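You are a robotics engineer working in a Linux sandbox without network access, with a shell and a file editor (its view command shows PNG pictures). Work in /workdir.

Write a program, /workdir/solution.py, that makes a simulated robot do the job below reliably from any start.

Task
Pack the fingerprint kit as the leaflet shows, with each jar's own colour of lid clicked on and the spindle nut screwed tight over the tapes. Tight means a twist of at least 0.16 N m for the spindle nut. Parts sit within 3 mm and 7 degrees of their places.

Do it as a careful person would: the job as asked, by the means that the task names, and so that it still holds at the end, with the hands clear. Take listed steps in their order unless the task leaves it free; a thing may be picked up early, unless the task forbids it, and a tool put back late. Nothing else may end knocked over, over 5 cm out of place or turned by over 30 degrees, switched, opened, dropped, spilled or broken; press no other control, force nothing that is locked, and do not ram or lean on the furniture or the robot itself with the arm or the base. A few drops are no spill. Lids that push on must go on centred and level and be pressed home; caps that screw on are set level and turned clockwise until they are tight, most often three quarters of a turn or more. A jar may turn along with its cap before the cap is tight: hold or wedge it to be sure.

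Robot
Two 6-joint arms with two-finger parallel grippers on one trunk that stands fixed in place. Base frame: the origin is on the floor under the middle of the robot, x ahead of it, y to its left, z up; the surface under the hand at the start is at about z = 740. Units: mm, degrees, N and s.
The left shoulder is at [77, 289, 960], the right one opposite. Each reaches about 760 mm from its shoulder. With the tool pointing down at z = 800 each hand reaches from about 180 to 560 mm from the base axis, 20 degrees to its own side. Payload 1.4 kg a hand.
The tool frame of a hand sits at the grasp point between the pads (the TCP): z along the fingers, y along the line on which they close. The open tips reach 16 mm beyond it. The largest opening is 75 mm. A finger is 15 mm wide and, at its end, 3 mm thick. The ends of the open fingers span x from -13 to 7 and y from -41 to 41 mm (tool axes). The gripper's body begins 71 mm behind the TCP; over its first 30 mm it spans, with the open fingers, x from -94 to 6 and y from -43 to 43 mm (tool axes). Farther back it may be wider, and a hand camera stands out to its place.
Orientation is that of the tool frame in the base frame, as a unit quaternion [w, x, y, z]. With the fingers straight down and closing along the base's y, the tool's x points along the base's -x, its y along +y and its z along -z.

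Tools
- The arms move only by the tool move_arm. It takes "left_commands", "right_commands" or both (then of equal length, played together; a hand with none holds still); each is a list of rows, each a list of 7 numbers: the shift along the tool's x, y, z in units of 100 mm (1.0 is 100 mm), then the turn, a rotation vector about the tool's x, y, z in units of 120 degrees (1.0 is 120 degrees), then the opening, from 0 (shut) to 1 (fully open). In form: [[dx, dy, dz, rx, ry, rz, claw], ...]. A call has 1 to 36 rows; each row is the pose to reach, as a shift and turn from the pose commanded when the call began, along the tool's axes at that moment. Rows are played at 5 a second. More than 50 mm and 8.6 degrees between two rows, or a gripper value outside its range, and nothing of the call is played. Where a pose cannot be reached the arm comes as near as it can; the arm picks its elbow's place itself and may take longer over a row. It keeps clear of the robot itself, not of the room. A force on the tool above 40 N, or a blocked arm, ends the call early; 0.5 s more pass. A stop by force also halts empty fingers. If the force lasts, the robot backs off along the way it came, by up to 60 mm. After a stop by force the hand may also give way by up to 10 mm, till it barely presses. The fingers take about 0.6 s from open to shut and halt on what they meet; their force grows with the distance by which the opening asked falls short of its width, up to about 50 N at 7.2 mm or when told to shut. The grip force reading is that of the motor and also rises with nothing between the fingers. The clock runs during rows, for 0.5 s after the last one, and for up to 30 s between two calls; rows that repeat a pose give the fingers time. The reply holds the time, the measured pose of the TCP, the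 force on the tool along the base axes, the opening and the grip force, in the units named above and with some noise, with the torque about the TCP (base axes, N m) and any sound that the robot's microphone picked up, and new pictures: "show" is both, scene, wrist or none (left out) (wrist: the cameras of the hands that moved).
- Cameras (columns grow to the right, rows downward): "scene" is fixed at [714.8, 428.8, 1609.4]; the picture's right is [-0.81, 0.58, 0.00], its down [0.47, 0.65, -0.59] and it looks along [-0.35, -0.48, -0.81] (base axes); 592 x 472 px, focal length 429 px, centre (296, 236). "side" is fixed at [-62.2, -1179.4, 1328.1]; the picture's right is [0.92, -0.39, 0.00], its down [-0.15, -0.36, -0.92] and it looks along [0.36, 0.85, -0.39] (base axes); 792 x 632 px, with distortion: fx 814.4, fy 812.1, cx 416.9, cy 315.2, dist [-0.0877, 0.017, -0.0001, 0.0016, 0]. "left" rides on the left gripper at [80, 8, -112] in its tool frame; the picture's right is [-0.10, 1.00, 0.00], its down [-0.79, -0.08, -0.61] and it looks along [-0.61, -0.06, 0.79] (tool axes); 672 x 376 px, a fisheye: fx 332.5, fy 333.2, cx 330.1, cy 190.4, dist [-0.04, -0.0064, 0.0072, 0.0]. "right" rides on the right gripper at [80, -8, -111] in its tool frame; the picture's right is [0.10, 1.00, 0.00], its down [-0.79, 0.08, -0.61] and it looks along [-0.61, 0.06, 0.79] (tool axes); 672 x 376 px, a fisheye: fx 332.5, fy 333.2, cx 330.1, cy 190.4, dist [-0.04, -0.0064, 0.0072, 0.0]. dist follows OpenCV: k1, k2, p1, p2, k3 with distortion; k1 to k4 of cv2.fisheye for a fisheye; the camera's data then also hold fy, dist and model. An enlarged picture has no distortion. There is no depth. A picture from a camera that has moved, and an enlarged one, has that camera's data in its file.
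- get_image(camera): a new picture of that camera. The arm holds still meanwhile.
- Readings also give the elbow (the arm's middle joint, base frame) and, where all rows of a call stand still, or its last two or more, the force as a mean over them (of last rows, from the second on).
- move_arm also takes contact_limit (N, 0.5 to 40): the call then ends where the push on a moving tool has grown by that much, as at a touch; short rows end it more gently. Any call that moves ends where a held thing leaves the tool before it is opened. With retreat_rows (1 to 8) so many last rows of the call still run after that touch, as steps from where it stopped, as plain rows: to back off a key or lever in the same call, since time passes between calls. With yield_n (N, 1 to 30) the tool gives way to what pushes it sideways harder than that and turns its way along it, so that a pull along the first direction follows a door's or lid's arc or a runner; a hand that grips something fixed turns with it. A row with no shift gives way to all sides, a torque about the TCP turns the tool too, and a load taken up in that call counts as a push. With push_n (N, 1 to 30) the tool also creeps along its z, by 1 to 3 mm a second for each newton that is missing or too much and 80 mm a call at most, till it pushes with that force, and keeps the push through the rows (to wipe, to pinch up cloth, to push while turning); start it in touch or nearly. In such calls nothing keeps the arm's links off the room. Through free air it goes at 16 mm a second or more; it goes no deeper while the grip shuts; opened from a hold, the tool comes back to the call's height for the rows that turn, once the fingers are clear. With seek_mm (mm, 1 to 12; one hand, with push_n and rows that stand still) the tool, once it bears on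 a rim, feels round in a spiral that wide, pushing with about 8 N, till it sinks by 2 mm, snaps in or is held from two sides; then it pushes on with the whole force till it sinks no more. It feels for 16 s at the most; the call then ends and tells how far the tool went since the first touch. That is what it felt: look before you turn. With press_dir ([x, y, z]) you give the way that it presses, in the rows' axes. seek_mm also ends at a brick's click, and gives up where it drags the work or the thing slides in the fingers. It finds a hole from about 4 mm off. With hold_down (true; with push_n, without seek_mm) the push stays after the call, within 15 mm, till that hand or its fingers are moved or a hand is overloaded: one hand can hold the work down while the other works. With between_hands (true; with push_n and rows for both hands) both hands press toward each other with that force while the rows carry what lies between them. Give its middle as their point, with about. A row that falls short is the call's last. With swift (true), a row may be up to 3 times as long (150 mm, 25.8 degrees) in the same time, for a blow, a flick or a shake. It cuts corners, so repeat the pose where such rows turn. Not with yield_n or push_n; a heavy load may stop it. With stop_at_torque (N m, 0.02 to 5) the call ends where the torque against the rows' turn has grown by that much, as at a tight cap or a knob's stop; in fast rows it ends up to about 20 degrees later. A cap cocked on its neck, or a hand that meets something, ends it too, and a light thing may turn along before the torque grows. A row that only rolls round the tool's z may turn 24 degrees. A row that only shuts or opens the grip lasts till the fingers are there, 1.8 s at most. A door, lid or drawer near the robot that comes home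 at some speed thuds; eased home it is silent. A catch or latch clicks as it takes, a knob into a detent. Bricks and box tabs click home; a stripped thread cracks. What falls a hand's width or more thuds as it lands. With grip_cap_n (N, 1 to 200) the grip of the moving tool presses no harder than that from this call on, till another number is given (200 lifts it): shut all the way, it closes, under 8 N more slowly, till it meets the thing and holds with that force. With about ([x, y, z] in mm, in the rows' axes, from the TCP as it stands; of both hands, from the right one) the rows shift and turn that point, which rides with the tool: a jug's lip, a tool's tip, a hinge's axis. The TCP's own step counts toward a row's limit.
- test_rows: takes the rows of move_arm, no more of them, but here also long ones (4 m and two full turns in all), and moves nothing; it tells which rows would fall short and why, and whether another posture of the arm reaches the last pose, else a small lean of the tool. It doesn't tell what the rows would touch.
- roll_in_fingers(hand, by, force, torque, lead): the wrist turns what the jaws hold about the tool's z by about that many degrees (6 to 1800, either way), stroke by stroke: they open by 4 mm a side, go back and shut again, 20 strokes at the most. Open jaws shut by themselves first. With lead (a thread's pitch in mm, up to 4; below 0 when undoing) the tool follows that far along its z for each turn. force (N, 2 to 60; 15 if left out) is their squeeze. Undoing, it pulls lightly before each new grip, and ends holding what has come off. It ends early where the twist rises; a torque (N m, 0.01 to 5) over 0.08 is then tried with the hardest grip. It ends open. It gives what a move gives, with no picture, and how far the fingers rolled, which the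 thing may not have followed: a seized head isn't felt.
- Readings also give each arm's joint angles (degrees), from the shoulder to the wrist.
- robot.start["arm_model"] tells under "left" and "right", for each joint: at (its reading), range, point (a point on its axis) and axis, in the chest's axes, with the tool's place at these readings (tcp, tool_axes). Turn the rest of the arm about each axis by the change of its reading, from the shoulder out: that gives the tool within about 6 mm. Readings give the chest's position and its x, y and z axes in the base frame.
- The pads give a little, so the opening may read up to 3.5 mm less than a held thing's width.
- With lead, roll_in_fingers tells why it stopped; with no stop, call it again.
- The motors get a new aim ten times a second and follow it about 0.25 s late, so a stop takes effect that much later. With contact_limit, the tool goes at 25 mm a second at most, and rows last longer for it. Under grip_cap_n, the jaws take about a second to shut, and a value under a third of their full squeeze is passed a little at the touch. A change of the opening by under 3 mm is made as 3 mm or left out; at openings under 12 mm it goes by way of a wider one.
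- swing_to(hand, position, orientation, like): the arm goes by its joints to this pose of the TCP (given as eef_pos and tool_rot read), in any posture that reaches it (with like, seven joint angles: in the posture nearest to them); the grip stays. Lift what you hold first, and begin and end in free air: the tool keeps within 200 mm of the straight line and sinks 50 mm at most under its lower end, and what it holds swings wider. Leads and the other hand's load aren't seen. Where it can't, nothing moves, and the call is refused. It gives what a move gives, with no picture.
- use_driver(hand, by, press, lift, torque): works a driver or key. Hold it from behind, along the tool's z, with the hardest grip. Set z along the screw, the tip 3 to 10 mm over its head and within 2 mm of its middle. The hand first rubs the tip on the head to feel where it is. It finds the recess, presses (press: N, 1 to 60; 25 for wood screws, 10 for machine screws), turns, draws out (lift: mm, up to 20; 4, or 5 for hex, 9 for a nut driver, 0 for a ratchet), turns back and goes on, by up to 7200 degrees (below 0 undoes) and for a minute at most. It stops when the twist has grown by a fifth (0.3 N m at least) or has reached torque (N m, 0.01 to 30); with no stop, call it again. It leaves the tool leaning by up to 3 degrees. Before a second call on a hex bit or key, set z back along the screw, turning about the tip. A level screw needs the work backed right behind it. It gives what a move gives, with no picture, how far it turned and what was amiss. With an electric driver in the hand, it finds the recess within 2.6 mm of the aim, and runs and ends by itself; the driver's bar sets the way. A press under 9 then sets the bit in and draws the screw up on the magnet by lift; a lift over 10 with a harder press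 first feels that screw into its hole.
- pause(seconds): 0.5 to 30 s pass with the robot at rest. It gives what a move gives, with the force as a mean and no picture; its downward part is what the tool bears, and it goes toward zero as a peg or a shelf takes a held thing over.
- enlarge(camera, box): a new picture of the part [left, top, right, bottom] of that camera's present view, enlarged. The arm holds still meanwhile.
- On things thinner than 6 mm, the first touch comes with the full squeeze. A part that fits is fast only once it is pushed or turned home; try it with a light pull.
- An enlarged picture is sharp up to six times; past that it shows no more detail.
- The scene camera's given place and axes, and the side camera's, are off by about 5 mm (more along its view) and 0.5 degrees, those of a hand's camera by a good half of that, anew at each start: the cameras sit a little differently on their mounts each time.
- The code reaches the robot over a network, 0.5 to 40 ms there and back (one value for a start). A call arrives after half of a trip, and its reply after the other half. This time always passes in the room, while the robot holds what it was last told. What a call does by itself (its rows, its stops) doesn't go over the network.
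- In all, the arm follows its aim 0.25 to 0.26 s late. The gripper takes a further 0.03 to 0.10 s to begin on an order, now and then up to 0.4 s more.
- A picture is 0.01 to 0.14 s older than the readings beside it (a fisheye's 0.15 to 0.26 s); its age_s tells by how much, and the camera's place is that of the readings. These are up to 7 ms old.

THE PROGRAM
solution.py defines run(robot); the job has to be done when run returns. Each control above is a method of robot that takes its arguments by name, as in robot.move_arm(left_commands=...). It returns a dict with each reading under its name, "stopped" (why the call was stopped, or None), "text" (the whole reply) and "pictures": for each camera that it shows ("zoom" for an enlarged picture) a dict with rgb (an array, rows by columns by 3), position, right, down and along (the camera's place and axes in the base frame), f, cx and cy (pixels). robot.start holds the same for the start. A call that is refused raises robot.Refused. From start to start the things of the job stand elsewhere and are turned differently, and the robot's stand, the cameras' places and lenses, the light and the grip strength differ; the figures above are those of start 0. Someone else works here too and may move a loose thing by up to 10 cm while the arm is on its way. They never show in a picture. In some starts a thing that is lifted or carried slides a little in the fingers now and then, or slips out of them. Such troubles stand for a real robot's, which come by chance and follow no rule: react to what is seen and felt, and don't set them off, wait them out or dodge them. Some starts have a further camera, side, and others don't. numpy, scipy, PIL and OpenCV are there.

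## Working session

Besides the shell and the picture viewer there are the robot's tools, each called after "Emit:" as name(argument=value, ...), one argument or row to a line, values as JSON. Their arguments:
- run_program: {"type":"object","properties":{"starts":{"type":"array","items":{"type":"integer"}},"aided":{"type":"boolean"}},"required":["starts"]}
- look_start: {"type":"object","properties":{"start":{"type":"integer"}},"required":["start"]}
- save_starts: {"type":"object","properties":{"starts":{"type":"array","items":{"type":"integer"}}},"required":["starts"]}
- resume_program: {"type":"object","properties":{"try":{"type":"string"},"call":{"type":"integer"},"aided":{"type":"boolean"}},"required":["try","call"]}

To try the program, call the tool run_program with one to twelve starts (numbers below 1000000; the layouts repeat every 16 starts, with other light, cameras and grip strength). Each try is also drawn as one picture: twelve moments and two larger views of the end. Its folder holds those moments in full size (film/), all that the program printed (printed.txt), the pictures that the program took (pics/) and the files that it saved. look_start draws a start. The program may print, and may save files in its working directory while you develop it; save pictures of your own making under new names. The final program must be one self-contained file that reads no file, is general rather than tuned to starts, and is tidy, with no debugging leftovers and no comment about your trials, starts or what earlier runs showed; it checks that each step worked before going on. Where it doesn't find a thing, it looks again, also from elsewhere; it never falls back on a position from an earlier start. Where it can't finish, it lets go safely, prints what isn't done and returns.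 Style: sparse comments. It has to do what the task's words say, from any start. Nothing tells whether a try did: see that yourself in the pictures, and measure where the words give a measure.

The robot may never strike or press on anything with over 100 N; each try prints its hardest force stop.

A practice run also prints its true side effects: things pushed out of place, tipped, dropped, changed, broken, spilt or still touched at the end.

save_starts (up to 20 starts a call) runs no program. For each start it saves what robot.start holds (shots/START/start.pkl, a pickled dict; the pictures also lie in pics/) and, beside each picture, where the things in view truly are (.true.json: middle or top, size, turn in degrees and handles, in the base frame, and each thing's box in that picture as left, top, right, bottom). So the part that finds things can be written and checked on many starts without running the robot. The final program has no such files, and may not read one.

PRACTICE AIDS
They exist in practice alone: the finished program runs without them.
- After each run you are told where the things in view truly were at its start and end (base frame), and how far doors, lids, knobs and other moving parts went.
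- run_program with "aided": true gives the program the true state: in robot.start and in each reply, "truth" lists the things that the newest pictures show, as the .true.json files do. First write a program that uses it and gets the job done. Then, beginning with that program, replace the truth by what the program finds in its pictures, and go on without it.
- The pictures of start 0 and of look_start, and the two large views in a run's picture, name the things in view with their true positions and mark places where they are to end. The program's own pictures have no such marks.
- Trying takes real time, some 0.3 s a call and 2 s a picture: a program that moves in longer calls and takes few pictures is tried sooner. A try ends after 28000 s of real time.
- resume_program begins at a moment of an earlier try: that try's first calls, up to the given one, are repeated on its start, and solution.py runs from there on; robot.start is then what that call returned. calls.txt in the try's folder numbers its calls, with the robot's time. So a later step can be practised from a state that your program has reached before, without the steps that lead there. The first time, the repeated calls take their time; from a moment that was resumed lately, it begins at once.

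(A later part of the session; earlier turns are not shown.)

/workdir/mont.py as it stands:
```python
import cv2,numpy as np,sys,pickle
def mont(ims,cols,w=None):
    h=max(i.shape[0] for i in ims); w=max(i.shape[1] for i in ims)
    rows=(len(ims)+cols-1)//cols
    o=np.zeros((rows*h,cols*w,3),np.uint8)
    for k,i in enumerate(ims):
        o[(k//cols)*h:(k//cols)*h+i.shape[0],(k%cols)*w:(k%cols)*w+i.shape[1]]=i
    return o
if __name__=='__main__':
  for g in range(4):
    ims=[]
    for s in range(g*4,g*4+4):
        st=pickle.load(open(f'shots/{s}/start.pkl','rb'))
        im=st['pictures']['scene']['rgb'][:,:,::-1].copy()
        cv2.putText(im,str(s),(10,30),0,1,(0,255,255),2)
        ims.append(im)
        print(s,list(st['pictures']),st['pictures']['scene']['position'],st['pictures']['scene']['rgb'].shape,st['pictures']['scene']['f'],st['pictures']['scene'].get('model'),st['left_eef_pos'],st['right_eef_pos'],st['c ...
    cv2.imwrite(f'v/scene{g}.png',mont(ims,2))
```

View /workdir/v/scene0.png

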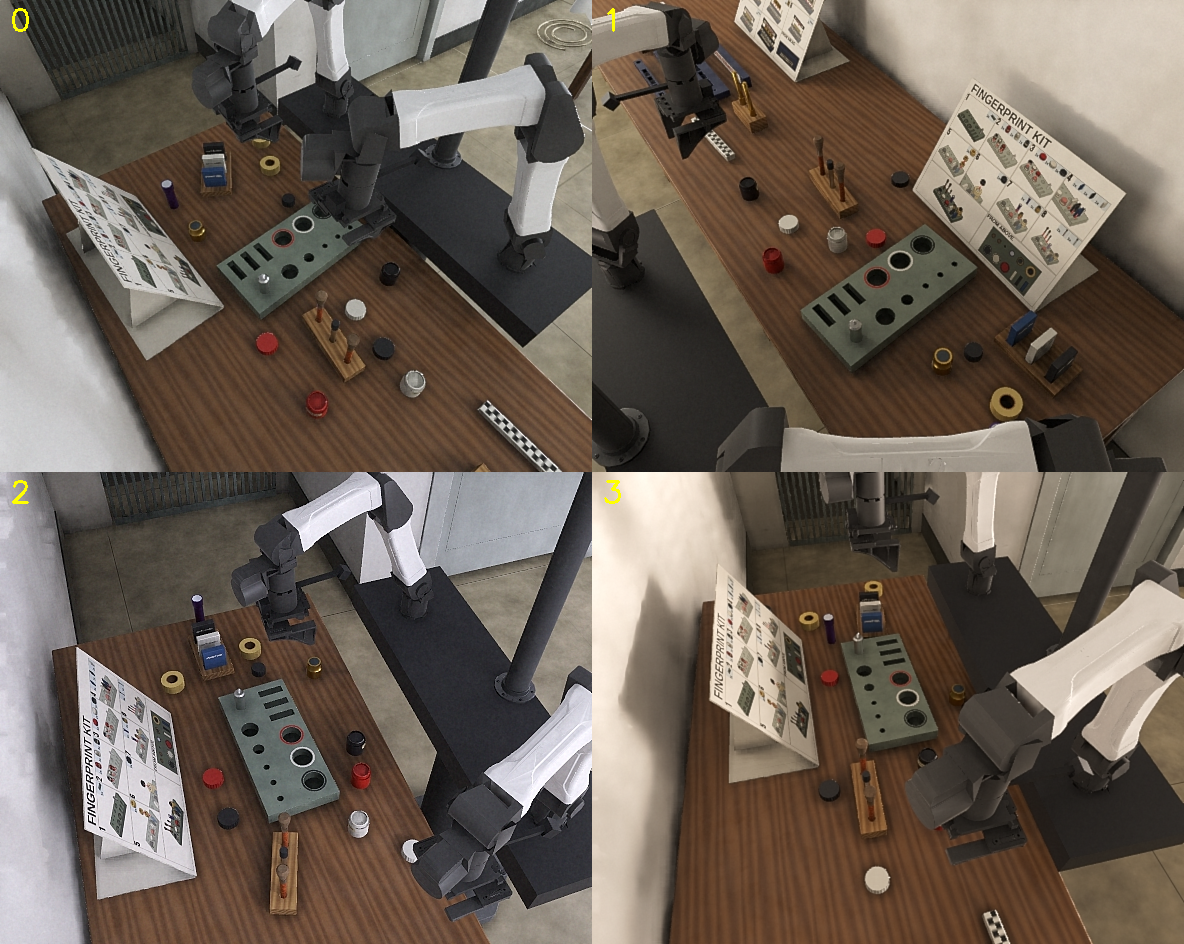

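View /workdir/v/scene1.png

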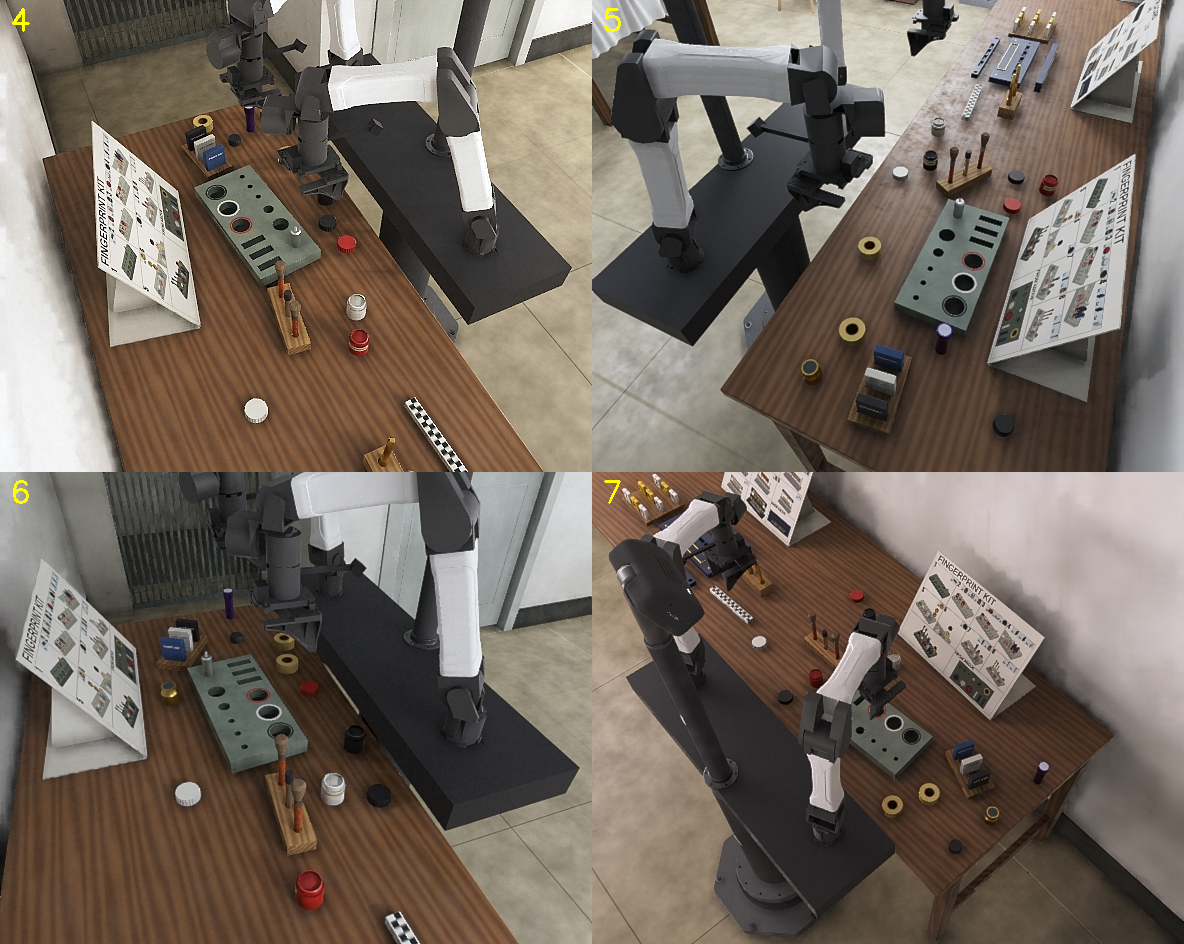

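View /workdir/v/scene2.png

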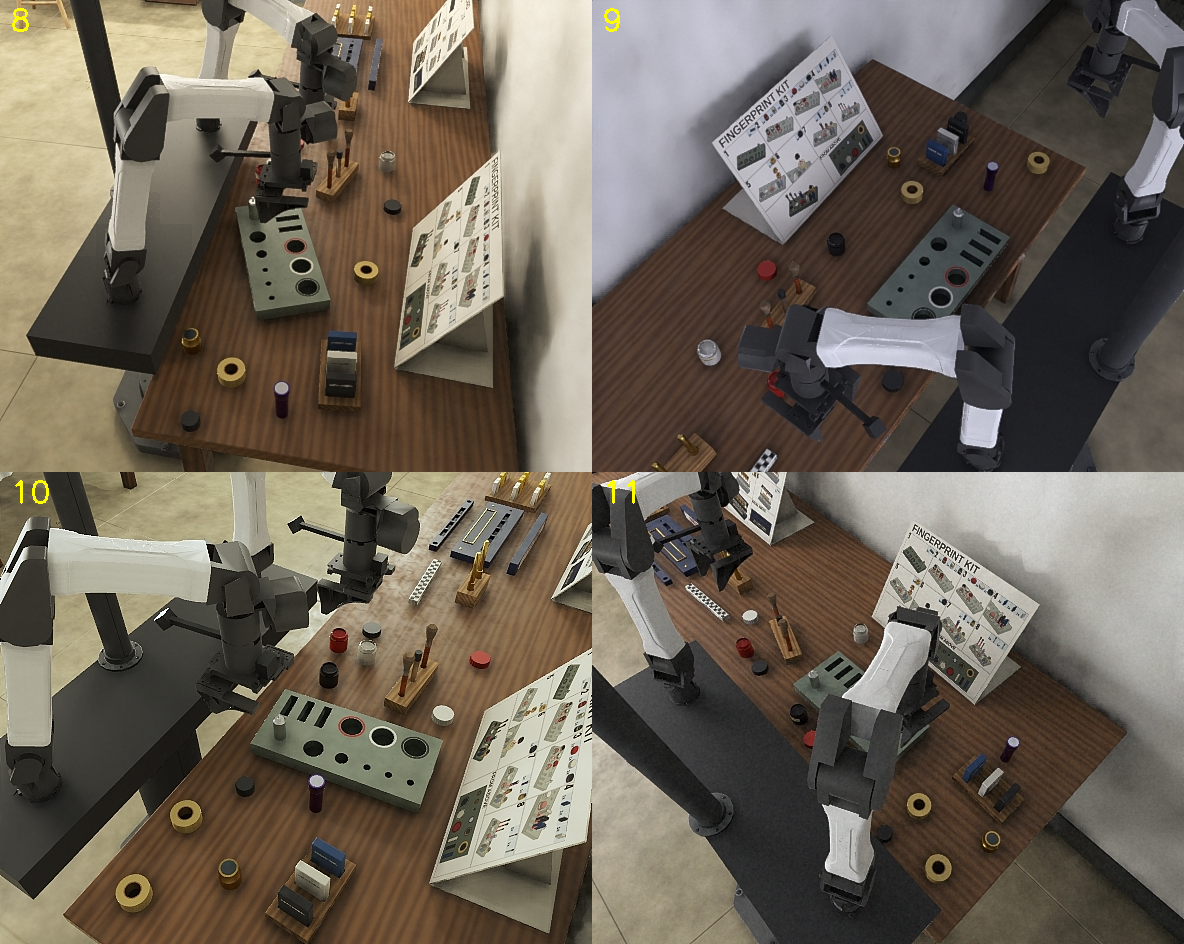

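View /workdir/v/scene3.png

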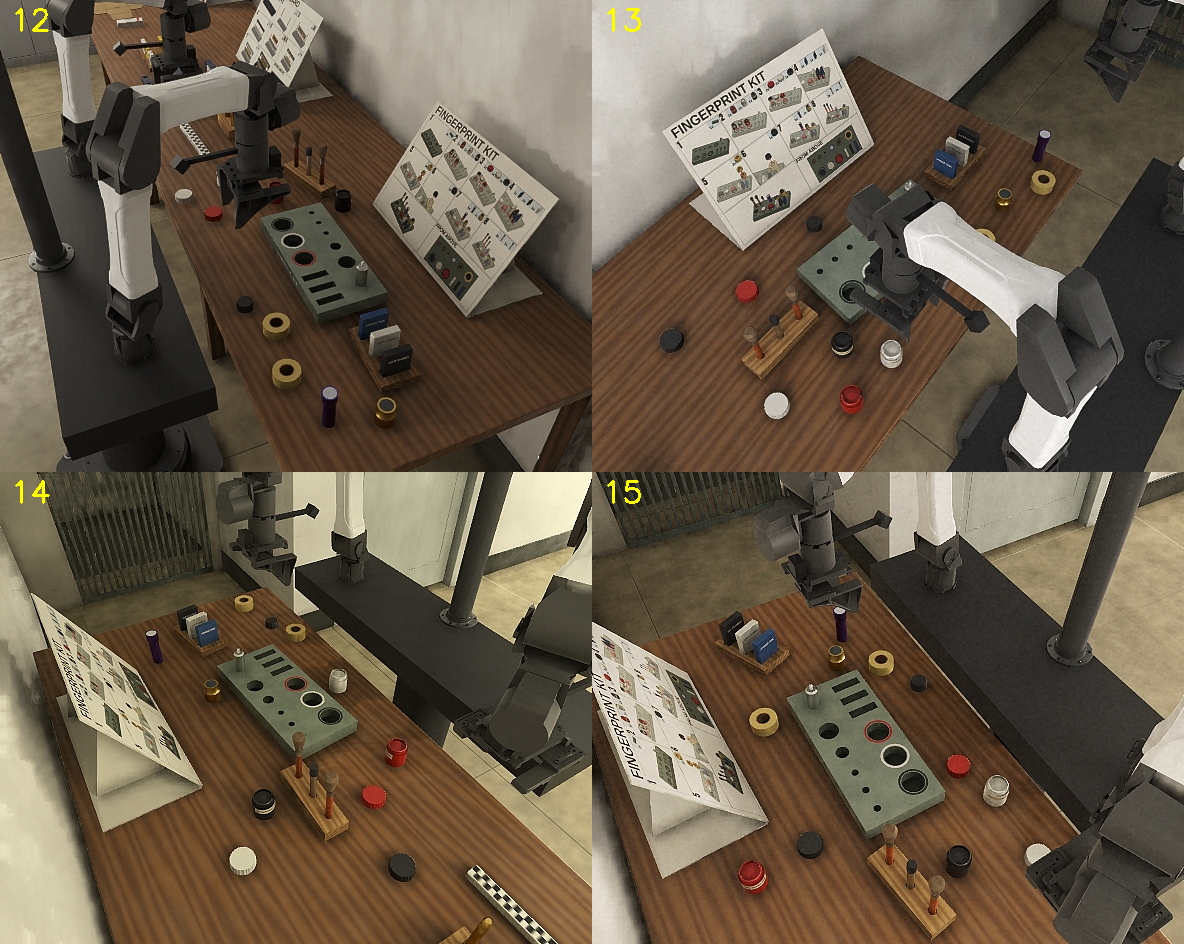

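```bash
cd /workdir; cat > solution.py <<'E'
import numpy as np, cv2
def run(robot):
    print(dir(robot))
    def z(cam,box,name):
        r=robot.enlarge(camera=cam,box=box)
        p=r['pictures']['zoom']
        print({k:(v.shape if k=='rgb' else v) for k,v in p.items()}, r['text'])
        cv2.imwrite(name+'.png',p['rgb'][:,:,::-1])
    z('side',[490,160,780,440],'l0')
    z('side',[545,165,665,265],'l1')
    z('side',[650,190,770,300],'l2')
    z('side',[505,230,645,350],'l3')
    z('side',[620,270,750,370],'l4')
    z('side',[580,320,710,430],'l5')
    z('side',[270,280,520,400],'c0')
    z('scene',[205,190,375,330],'c1')
    z('scene',[290,280,440,400],'c2')
    z('side',[350,340,620,520],'c3')
E
```

```text
(no output)
```

Emit:
run_program(
  starts=[0],
  aided=true,
)

```text
start 0: the program ran to its end; ended at 0 s after 10 calls; force stops 0; side effects: none; picture: runs/003_start0/film.png
truly, at the start (base frame, mm): kit caddy middle [383.0, -36.0, 788.0], turned 5.0 degrees; powder jar middle [244.0, 143.0, 763.0], turned -52.0 degrees; powder jar middle [378.0, 354.0, 763.0], turned -165.0 degrees; powder jar middle [554.0, 276.0, 763.0], turned 99.0 degrees; powder brush middle [454.0, 245.0, 813.0], turned -94.0 degrees; powder brush middle [447.0, 141.0, 813.0], turned -94.0 degrees; magnetic wand middle [451.0, 193.0, 797.0], turned -94.0 degrees; card pack middle [407.0, -379.0, 781.0], turned -120.0 degrees; card pack middle [383.0, -421.0, 781.0], turned -120.0 degrees; ink box middle [431.0, -337.0, 781.0], turned -120.0 degrees; ultraviolet torch middle [553.0, -347.0, 783.0], turned 137.0 degrees; brass loupe middle [547.0, -223.0, 762.0], turned -136.0 degrees; lifting tape roll middle [271.0, -316.0, 752.0], turned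 0.0 degrees; lifting tape roll middle [232.0, -424.0, 752.0], turned -110.0 degrees; jar lid middle [370.0, 265.0, 747.0], turned 87.0 degrees; jar lid middle [360.0, 162.0, 747.0], turned -32.0 degrees
truly, at the end (base frame, mm): kit caddy middle [383.0, -36.0, 788.0], turned 5.0 degrees; powder jar middle [244.0, 143.0, 763.0], turned -52.0 degrees; powder jar middle [378.0, 354.0, 763.0], turned -165.0 degrees; powder jar middle [554.0, 276.0, 763.0], turned 99.0 degrees; powder brush middle [454.0, 245.0, 813.0], turned -94.0 degrees; powder brush middle [447.0, 141.0, 813.0], turned -94.0 degrees; magnetic wand middle [451.0, 193.0, 797.0], turned -94.0 degrees; card pack middle [407.0, -379.0, 781.0], turned -120.0 degrees; card pack middle [383.0, -421.0, 781.0], turned -120.0 degrees; ink box middle [431.0, -337.0, 781.0], turned -120.0 degrees; ultraviolet torch middle [553.0, -347.0, 783.0], turned 137.0 degrees; brass loupe middle [547.0, -223.0, 762.0], turned -136.0 degrees; lifting tape roll middle [271.0, -316.0, 752.0], turned 0.0 degrees; lifting tape roll middle [232.0, -424.0, 752.0], turned -110.0 degrees; jar lid middle [370.0, 265.0, 747.0], turned 87.0 degrees; jar lid middle [360.0, 162.0, 747.0], turned -32.0 degrees
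2, 3)} 6.22 times; it has an f, cx and cy of its own
{'position': array([  -62.2, -1179.4,  1328.1]), 'right': array([ 0.9207, -0.3903,  0.    ]), 'down': array([-0.1535, -0.362 , -0.9195]), 'along': array([ 0.3589,  0.8465, -0.3932]), 'f': 4583.5, 'cx': -1273.6, 'cy': 718.7, 'age_s': 0.03, 'rgb': (632, 792, 3)} 5.63 times; it has an f, cx and cy of its own
{'position': array([  -62.2, -1179.4,  1328.1]), 'right': array([ 0.9207, -0.3903,  0.    ]), 'down': array([-0.1535, -0.362 , -0.9195]), 'along': array([ 0.3589,  0.8465, -0.3932]), 'f': 4249.4, 'cx': -433.0, 'cy': 448.8, 'age_s': 0.023, 'rgb': (632, 792, 3)} 5.22 times; it has an f, cx and cy of its own
{'position': array([  -62.2, -1179.4,  1328.1]), 'right': array([ 0.9207, -0.3903,  0.    ]), 'down': array([-0.1535, -0.362 , -0.9195]), 'along': array([ 0.3589,  0.8465, -0.3932]), 'f': 4829.7, 'cx': -1209.6, 'cy': 287.0, 'age_s': 0.053, 'rgb': (632, 792, 3)} 5.93 times; it has an f, cx and cy of its own
{'position': array([  -62.2, -1179.4,  1328.1]), 'right': array([ 0.9207, -0.3903,  0.    ]), 'down': array([-0.1535, -0.362 , -0.9195]), 'along': array([ 0.3589,  0.8465, -0.3932]), 'f': 4612.5, 'cx': -906.5, 'cy': -27.6, 'age_s': 0.027, 'rgb': (632, 792, 3)} 5.66 times; it has an f, cx and cy of its own
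{'position': array([  -62.2, -1179.4,  1328.1]), 'right': array([ 0.9207, -0.3903,  0.    ]), 'down': array([-0.1535, -0.362 , -0.9195]), 'along': array([ 0.3589,  0.8465, -0.3932]), 'f': 2571.3, 'cx': 465.9, 'cy': 237.1, 'age_s': 0.043, 'rgb': (632, 792, 3)} 3.16 times; it has an f, cx and cy of its own
{'position': array([ 714.8,  428.8, 1609.4]), 'right': array([-0.813 ,  0.5823,  0.    ]), 'down': array([ 0.4688,  0.6546, -0.5931]), 'along': array([-0.3454, -0.4822, -0.8051]), 'f': 1447.7, 'cx': 316.2, 'cy': 155.1, 'age_s': 0.026, 'rgb': (472, 592, 3)} 3.37 times; it has an f, cx and cy of its own
{'position': array([ 714.8,  428.8, 1609.4]), 'right': array([-0.813 ,  0.5823,  0.    ]), 'down': array([ 0.4688,  0.6546, -0.5931]), 'along': array([-0.3454, -0.4822, -0.8051]), 'f': 1689.0, 'cx': 24.6, 'cy': -173.1, 'age_s': 0.046, 'rgb': (472, 592, 3)} 3.93 times; it has an f, cx and cy of its own
{'position': array([  -62.2, -1179.4,  1328.1]), 'right': array([ 0.9207, -0.3903,  0.    ]), 'down': array([-0.1535, -0.362 , -0.9195]), 'along': array([ 0.3589,  0.8465, -0.3932]), 'f': 2367.9, 'cx': 195.8, 'cy': -21.7, 'age_s': 0.033, 'rgb': (632, 792, 3)} 2.91 times; it has an f, cx and cy of its own
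```

```bash
cd /workdir; ls -R runs/003_start0; head -c 1500 runs/003_start0/printed.txt; cat runs/003_start0/calls.txt
```

```text
runs/003_start0:
c0.png
c1.png
c2.png
c3.png
calls.txt
film
film.png
l0.png
l1.png
l2.png
l3.png
l4.png
l5.png
pics
printed.txt
solution.py

runs/003_start0/film:
00_0s.png
01_0s.png
02_0s.png
03_0s.png
04_0s.png
05_0s.png
06_0s.png
07_0s.png
08_0s.png
09_0s.png
10_0s.png
11_0s.png

runs/003_start0/pics:
000_left.json
000_left.png
000_right.json
000_right.png
000_scene.json
000_scene.png
000_side.json
000_side.png
001_zoom.json
001_zoom.png
002_zoom.json
002_zoom.png
003_zoom.json
003_zoom.png
004_zoom.json
004_zoom.png
005_zoom.json
005_zoom.png
006_zoom.json
006_zoom.png
007_zoom.json
007_zoom.png
008_zoom.json
008_zoom.png
009_zoom.json
009_zoom.png
010_zoom.json
010_zoom.png
['Refused', '__class__', '__copy__', '__deepcopy__', '__delattr__', '__dict__', '__dir__', '__doc__', '__eq__', '__firstlineno__', '__format__', '__ge__', '__getattr__', '__getattribute__', '__getstate__', '__gt__', '__hash__', '__init__', '__init_subclass__', '__le__', '__lt__', '__module__', '__ne__', '__new__', '__reduce__', '__reduce_ex__', '__repr__', '__setattr__', '__sizeof__', '__static_attributes__', '__str__', '__subclasshook__', '__weakref__', '_answer', '_n', 'start']
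{'position': array([  -62.2, -1179.4,  1328.1]), 'right': array([ 0.9207, -0.3903,  0.    ]), 'down': array([-0.1535, -0.362 , -0.9195]), 'along': array([ 0.3589,  0.8465, -0.3932]), 'f': 1800.0, 'cx': -93.5, 'cy': 350.6, 'age_s': 0.05, 'rgb': (632, 792, 3)} 2.21 times; it has an f, cx and cy of its own
{'position': array([  -62.2, -1179.4,  1328.1]), 'right': array([ 0.9207, -0.3903,  0.    ]), 'down': array([-0.1535, -0.362 , -0.9195]), 'along': array([ 0.3589,  0.8465, -0.3932]), 'f': 5065.4, 'cx': -782.0, 'cy': 945.9, 'age_s': 0.024, 'rgb': (632, 792, 3)} 6.22 times; it has an f, cx and cy of its own
{'position': array([  -62.2, -1179.4,  1328.1]), 'right': array([ 0.9207, -0.3903,  0.    ]), 'down': array([-0.1535, -0.362 , -0.9195]), 'along': array([ 0.3589,  0.8465, -0.3932]), 'f': 4583.5, 'cx': -1273.6, 'cy': 718.7, 'age_s': 0.03, 'rgb': (632, 792, 3)} 5.63 times; it has an f, cx and cy of its own
{'position': array([  -62.2, -1179.4,  1328.1]), 'right': array([ 0.9207, -0.3903,  0.    ]), 'd1 0.1 s enlarge
2 0.1 s enlarge
3 0.1 s enlarge
4 0.2 s enlarge
5 0.2 s enlarge
6 0.3 s enlarge
7 0.3 s enlarge
8 0.3 s enlarge
9 0.4 s enlarge
10 0.4 s enlarge
```

View /workdir/runs/003_start0/l0.png

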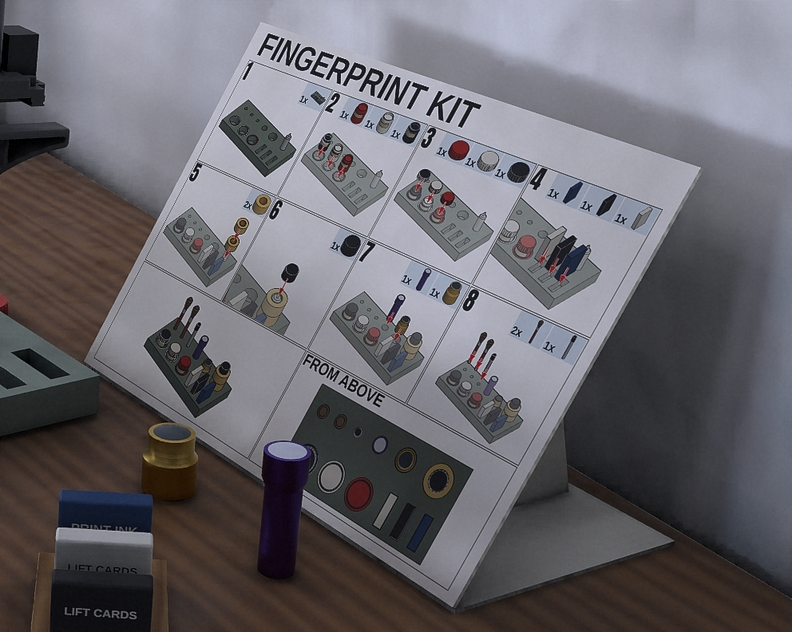

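View /workdir/runs/003_start0/l1.png

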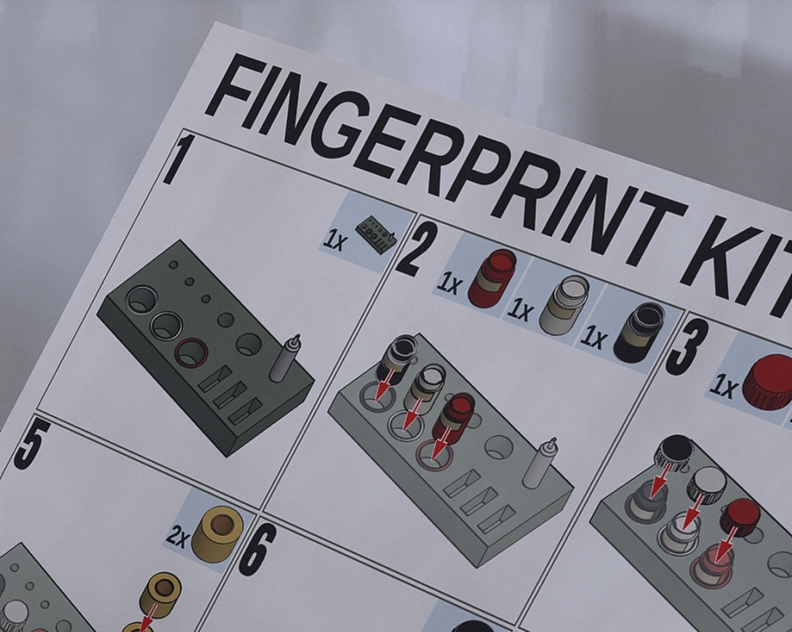

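View /workdir/runs/003_start0/l2.png

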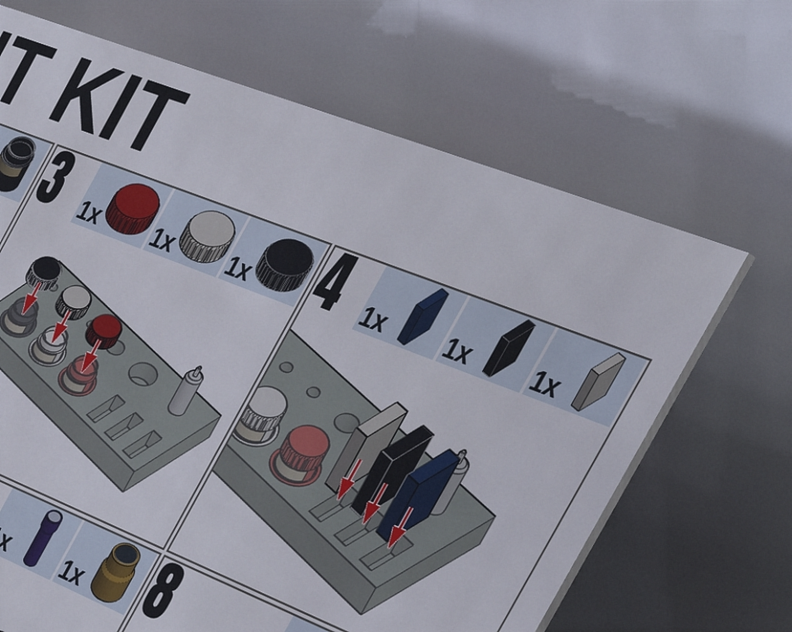

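View /workdir/runs/003_start0/l3.png

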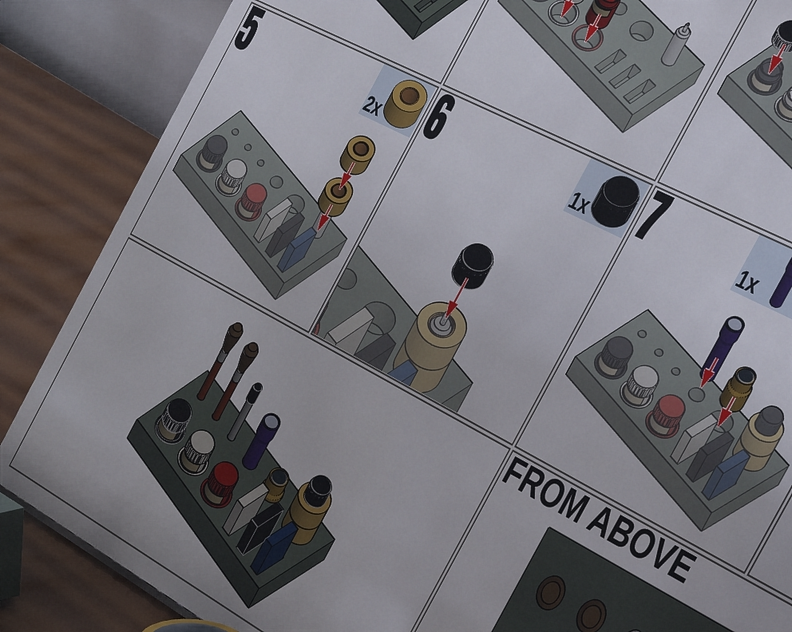

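View /workdir/runs/003_start0/l4.png

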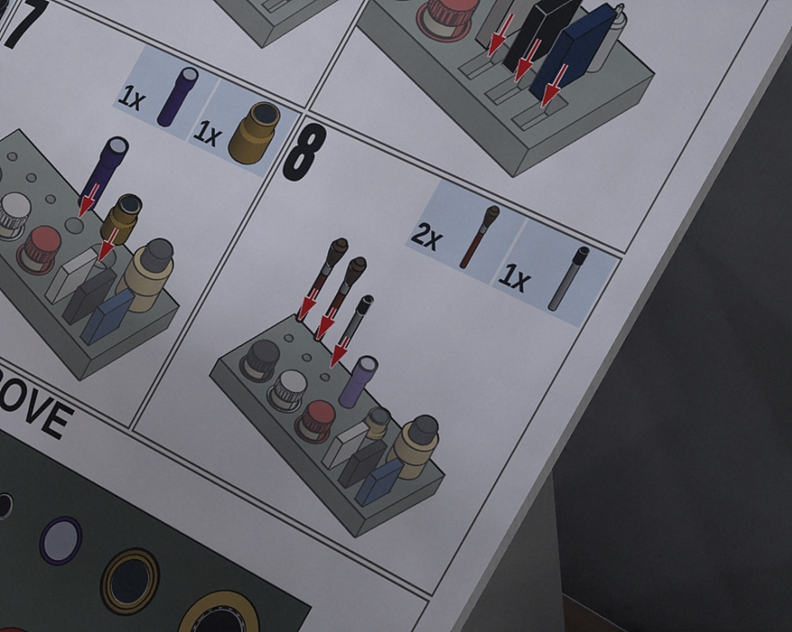

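View /workdir/runs/003_start0/l5.png

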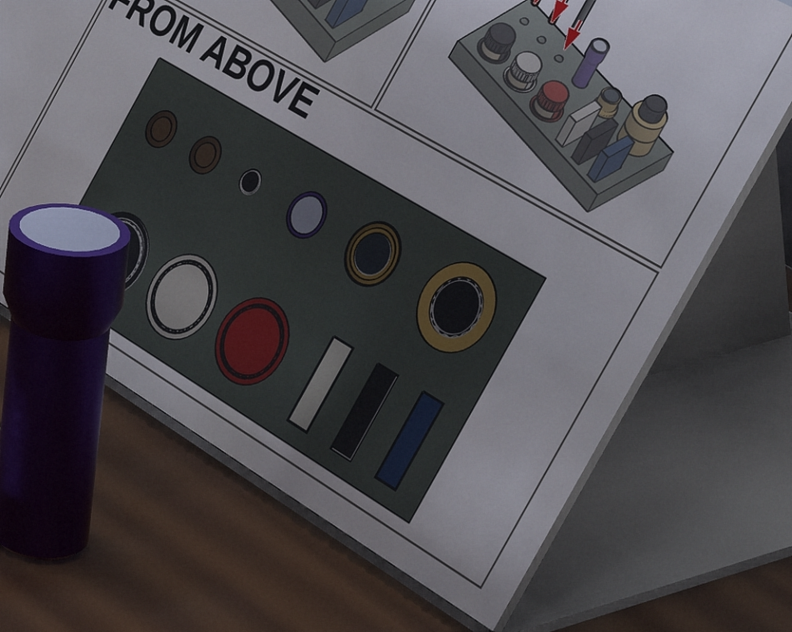

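View /workdir/runs/003_start0/film.png

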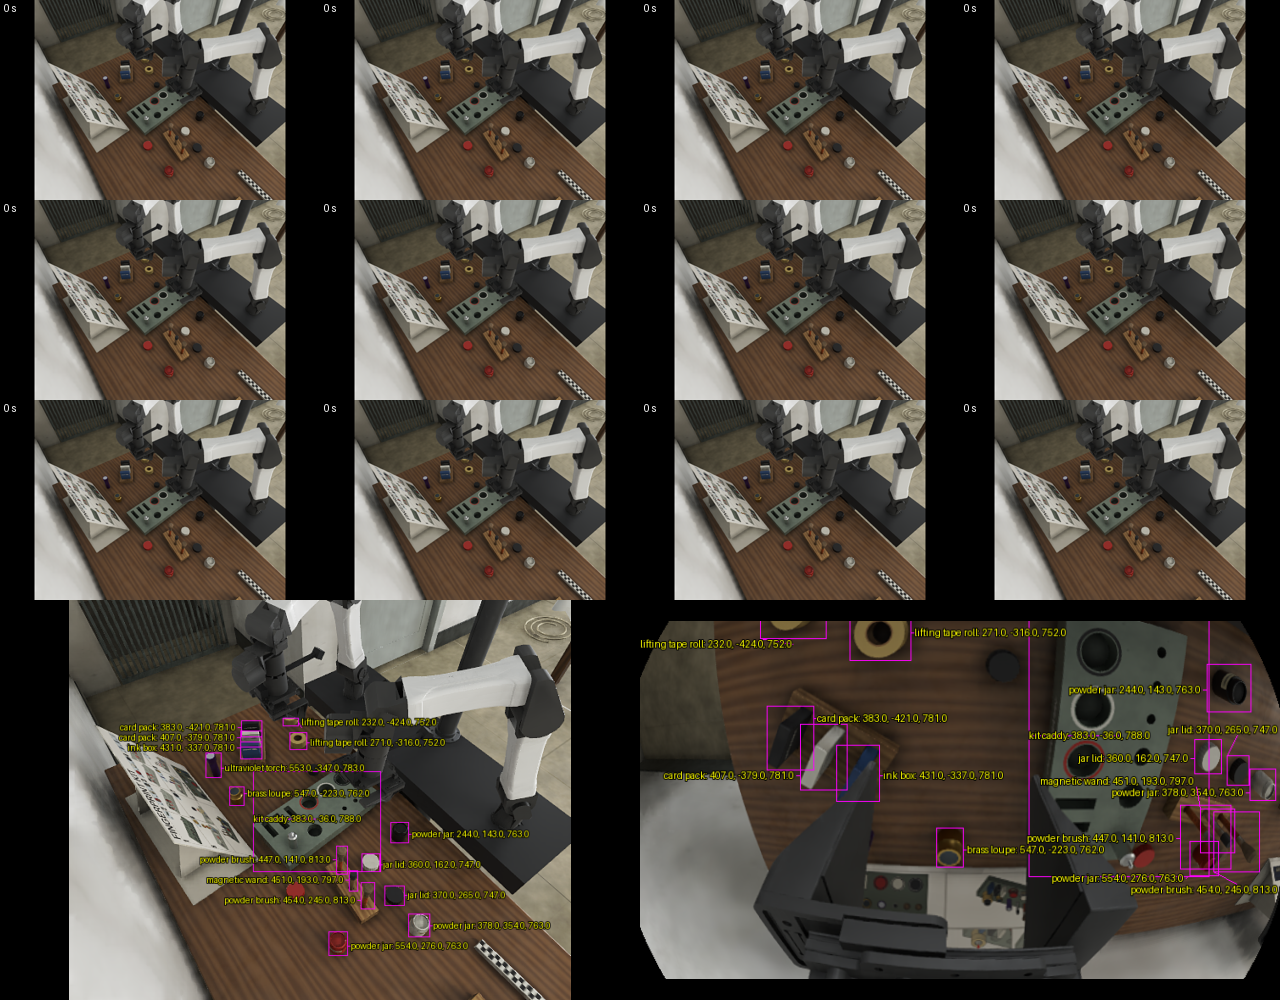

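```bash
cd /workdir; python3 -c "
from mont import *
ims=[cv2.imread(f'runs/003_start0/c{i}.png') for i in range(4)]
cv2.imwrite('v/a.png',mont([ims[0],ims[3],ims[1],ims[2]],2))
"; python3 -c "import torch" ; python3 -c "import numba"; python3 -c "import matplotlib; print('mpl')"; python3 -c "import sklearn"; which gcc g++ cc; python3 --version
```

```text
Python 3.13.15Traceback (most recent call last):
  File "<string>", line 1, in <module>
    import torch
ModuleNotFoundError: No module named 'torch'
Traceback (most recent call last):
  File "<string>", line 1, in <module>
    import numba
ModuleNotFoundError: No module named 'numba'
Traceback (most recent call last):
  File "<string>", line 1, in <module>
    import matplotlib; print('mpl')
    ^^^^^^^^^^^^^^^^^
ModuleNotFoundError: No module named 'matplotlib'
Traceback (most recent call last):
  File "<string>", line 1, in <module>
    import sklearn
ModuleNotFoundError: No module named 'sklearn'
which: no gcc in (/usr/local/sbin:/usr/local/bin:/usr/sbin:/usr/bin:/sbin:/bin)
which: no g++ in (/usr/local/sbin:/usr/local/bin:/usr/sbin:/usr/bin:/sbin:/bin)
which: no cc in (/usr/local/sbin:/usr/local/bin:/usr/sbin:/usr/bin:/sbin:/bin)
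```

View /workdir/v/a.png

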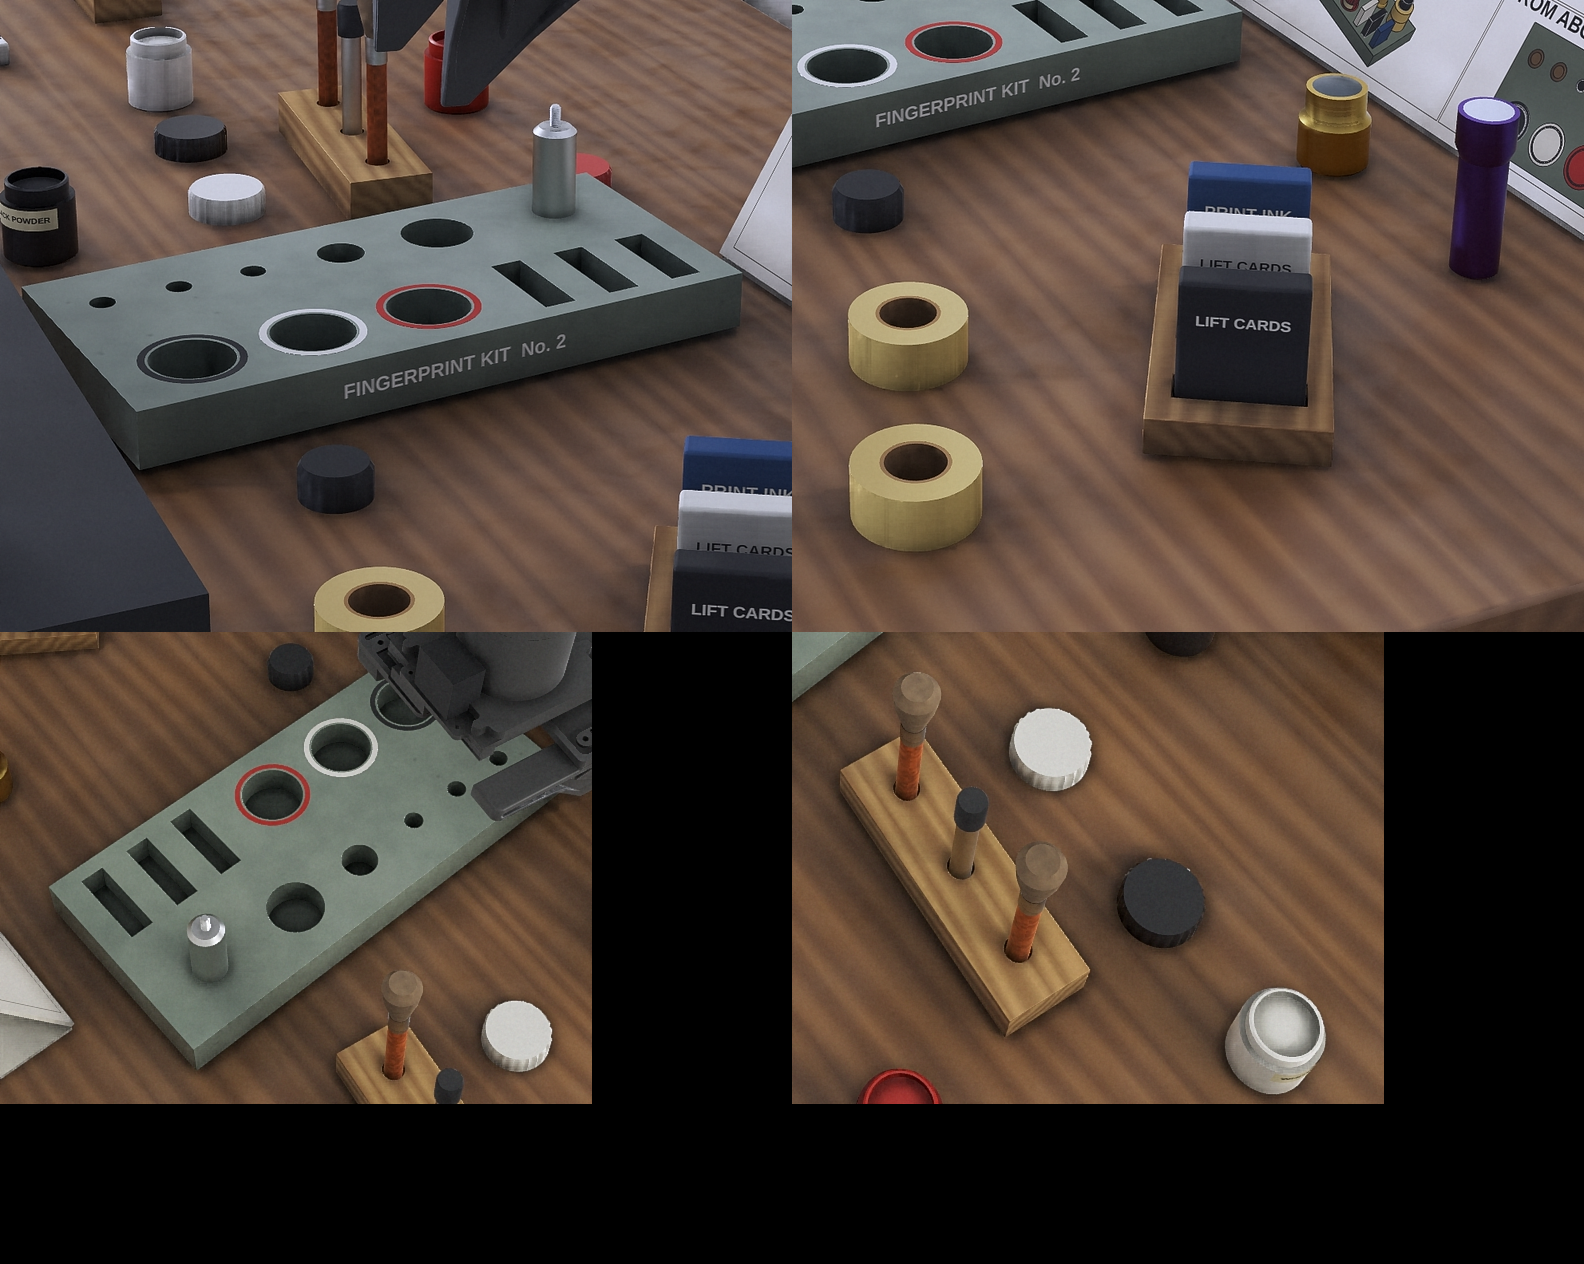

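Emit:
save_starts(
  starts=[16,17,18,19,20,21,22,23,24,25,26,27,28,29,30,31,1000,5001,77777,123456],
)

```text
shots/16: start.pkl, pics/000_scene.true.json, pics/000_right.true.json, pics/000_left.true.json, pics/000_side.true.json
shots/17: start.pkl, pics/000_scene.true.json, pics/000_right.true.json, pics/000_left.true.json, pics/000_side.true.json
shots/18: start.pkl, pics/000_scene.true.json, pics/000_right.true.json, pics/000_left.true.json, pics/000_side.true.json
shots/19: start.pkl, pics/000_scene.true.json, pics/000_right.true.json, pics/000_left.true.json, pics/000_side.true.json
shots/20: start.pkl, pics/000_scene.true.json, pics/000_right.true.json, pics/000_left.true.json, pics/000_side.true.json
shots/21: start.pkl, pics/000_scene.true.json, pics/000_right.true.json, pics/000_left.true.json, pics/000_side.true.json
shots/22: start.pkl, pics/000_scene.true.json, pics/000_right.true.json, pics/000_left.true.json, pics/000_side.true.json
shots/23: start.pkl, pics/000_scene.true.json, pics/000_right.true.json, pics/000_left.true.json, pics/000_side.true.json
shots/24: start.pkl, pics/000_scene.true.json, pics/000_right.true.json, pics/000_left.true.json, pics/000_side.true.json
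shots/25: start.pkl, pics/000_scene.true.json, pics/000_right.true.json, pics/000_left.true.json, pics/000_side.true.json
shots/26: start.pkl, pics/000_scene.true.json, pics/000_right.true.json, pics/000_left.true.json, pics/000_side.true.json
shots/27: start.pkl, pics/000_scene.true.json, pics/000_right.true.json, pics/000_left.true.json, pics/000_side.true.json
shots/28: start.pkl, pics/000_scene.true.json, pics/000_right.true.json, pics/000_left.true.json, pics/000_side.true.json
shots/29: start.pkl, pics/000_scene.true.json, pics/000_right.true.json, pics/000_left.true.json, pics/000_side.true.json
shots/30: start.pkl, pics/000_scene.true.json, pics/000_right.true.json, pics/000_left.true.json, pics/000_side.true.json
shots/31: start.pkl, pics/000_scene.true.json, pics/000_right.true.json, pics/000_left.true.json, pics/000_side.true.json
shots/1000: start.pkl, pics/000_scene.true.json, pics/000_right.true.json, pics/000_left.true.json, pics/000_side.true.json
shots/5001: start.pkl, pics/000_scene.true.json, pics/000_right.true.json, pics/000_left.true.json, pics/000_side.true.json
shots/77777: start.pkl, pics/000_scene.true.json, pics/000_right.true.json, pics/000_left.true.json, pics/000_side.true.json
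shots/123456: start.pkl, pics/000_scene.true.json, pics/000_right.true.json, pics/000_left.true.json, pics/000_side.true.json
```

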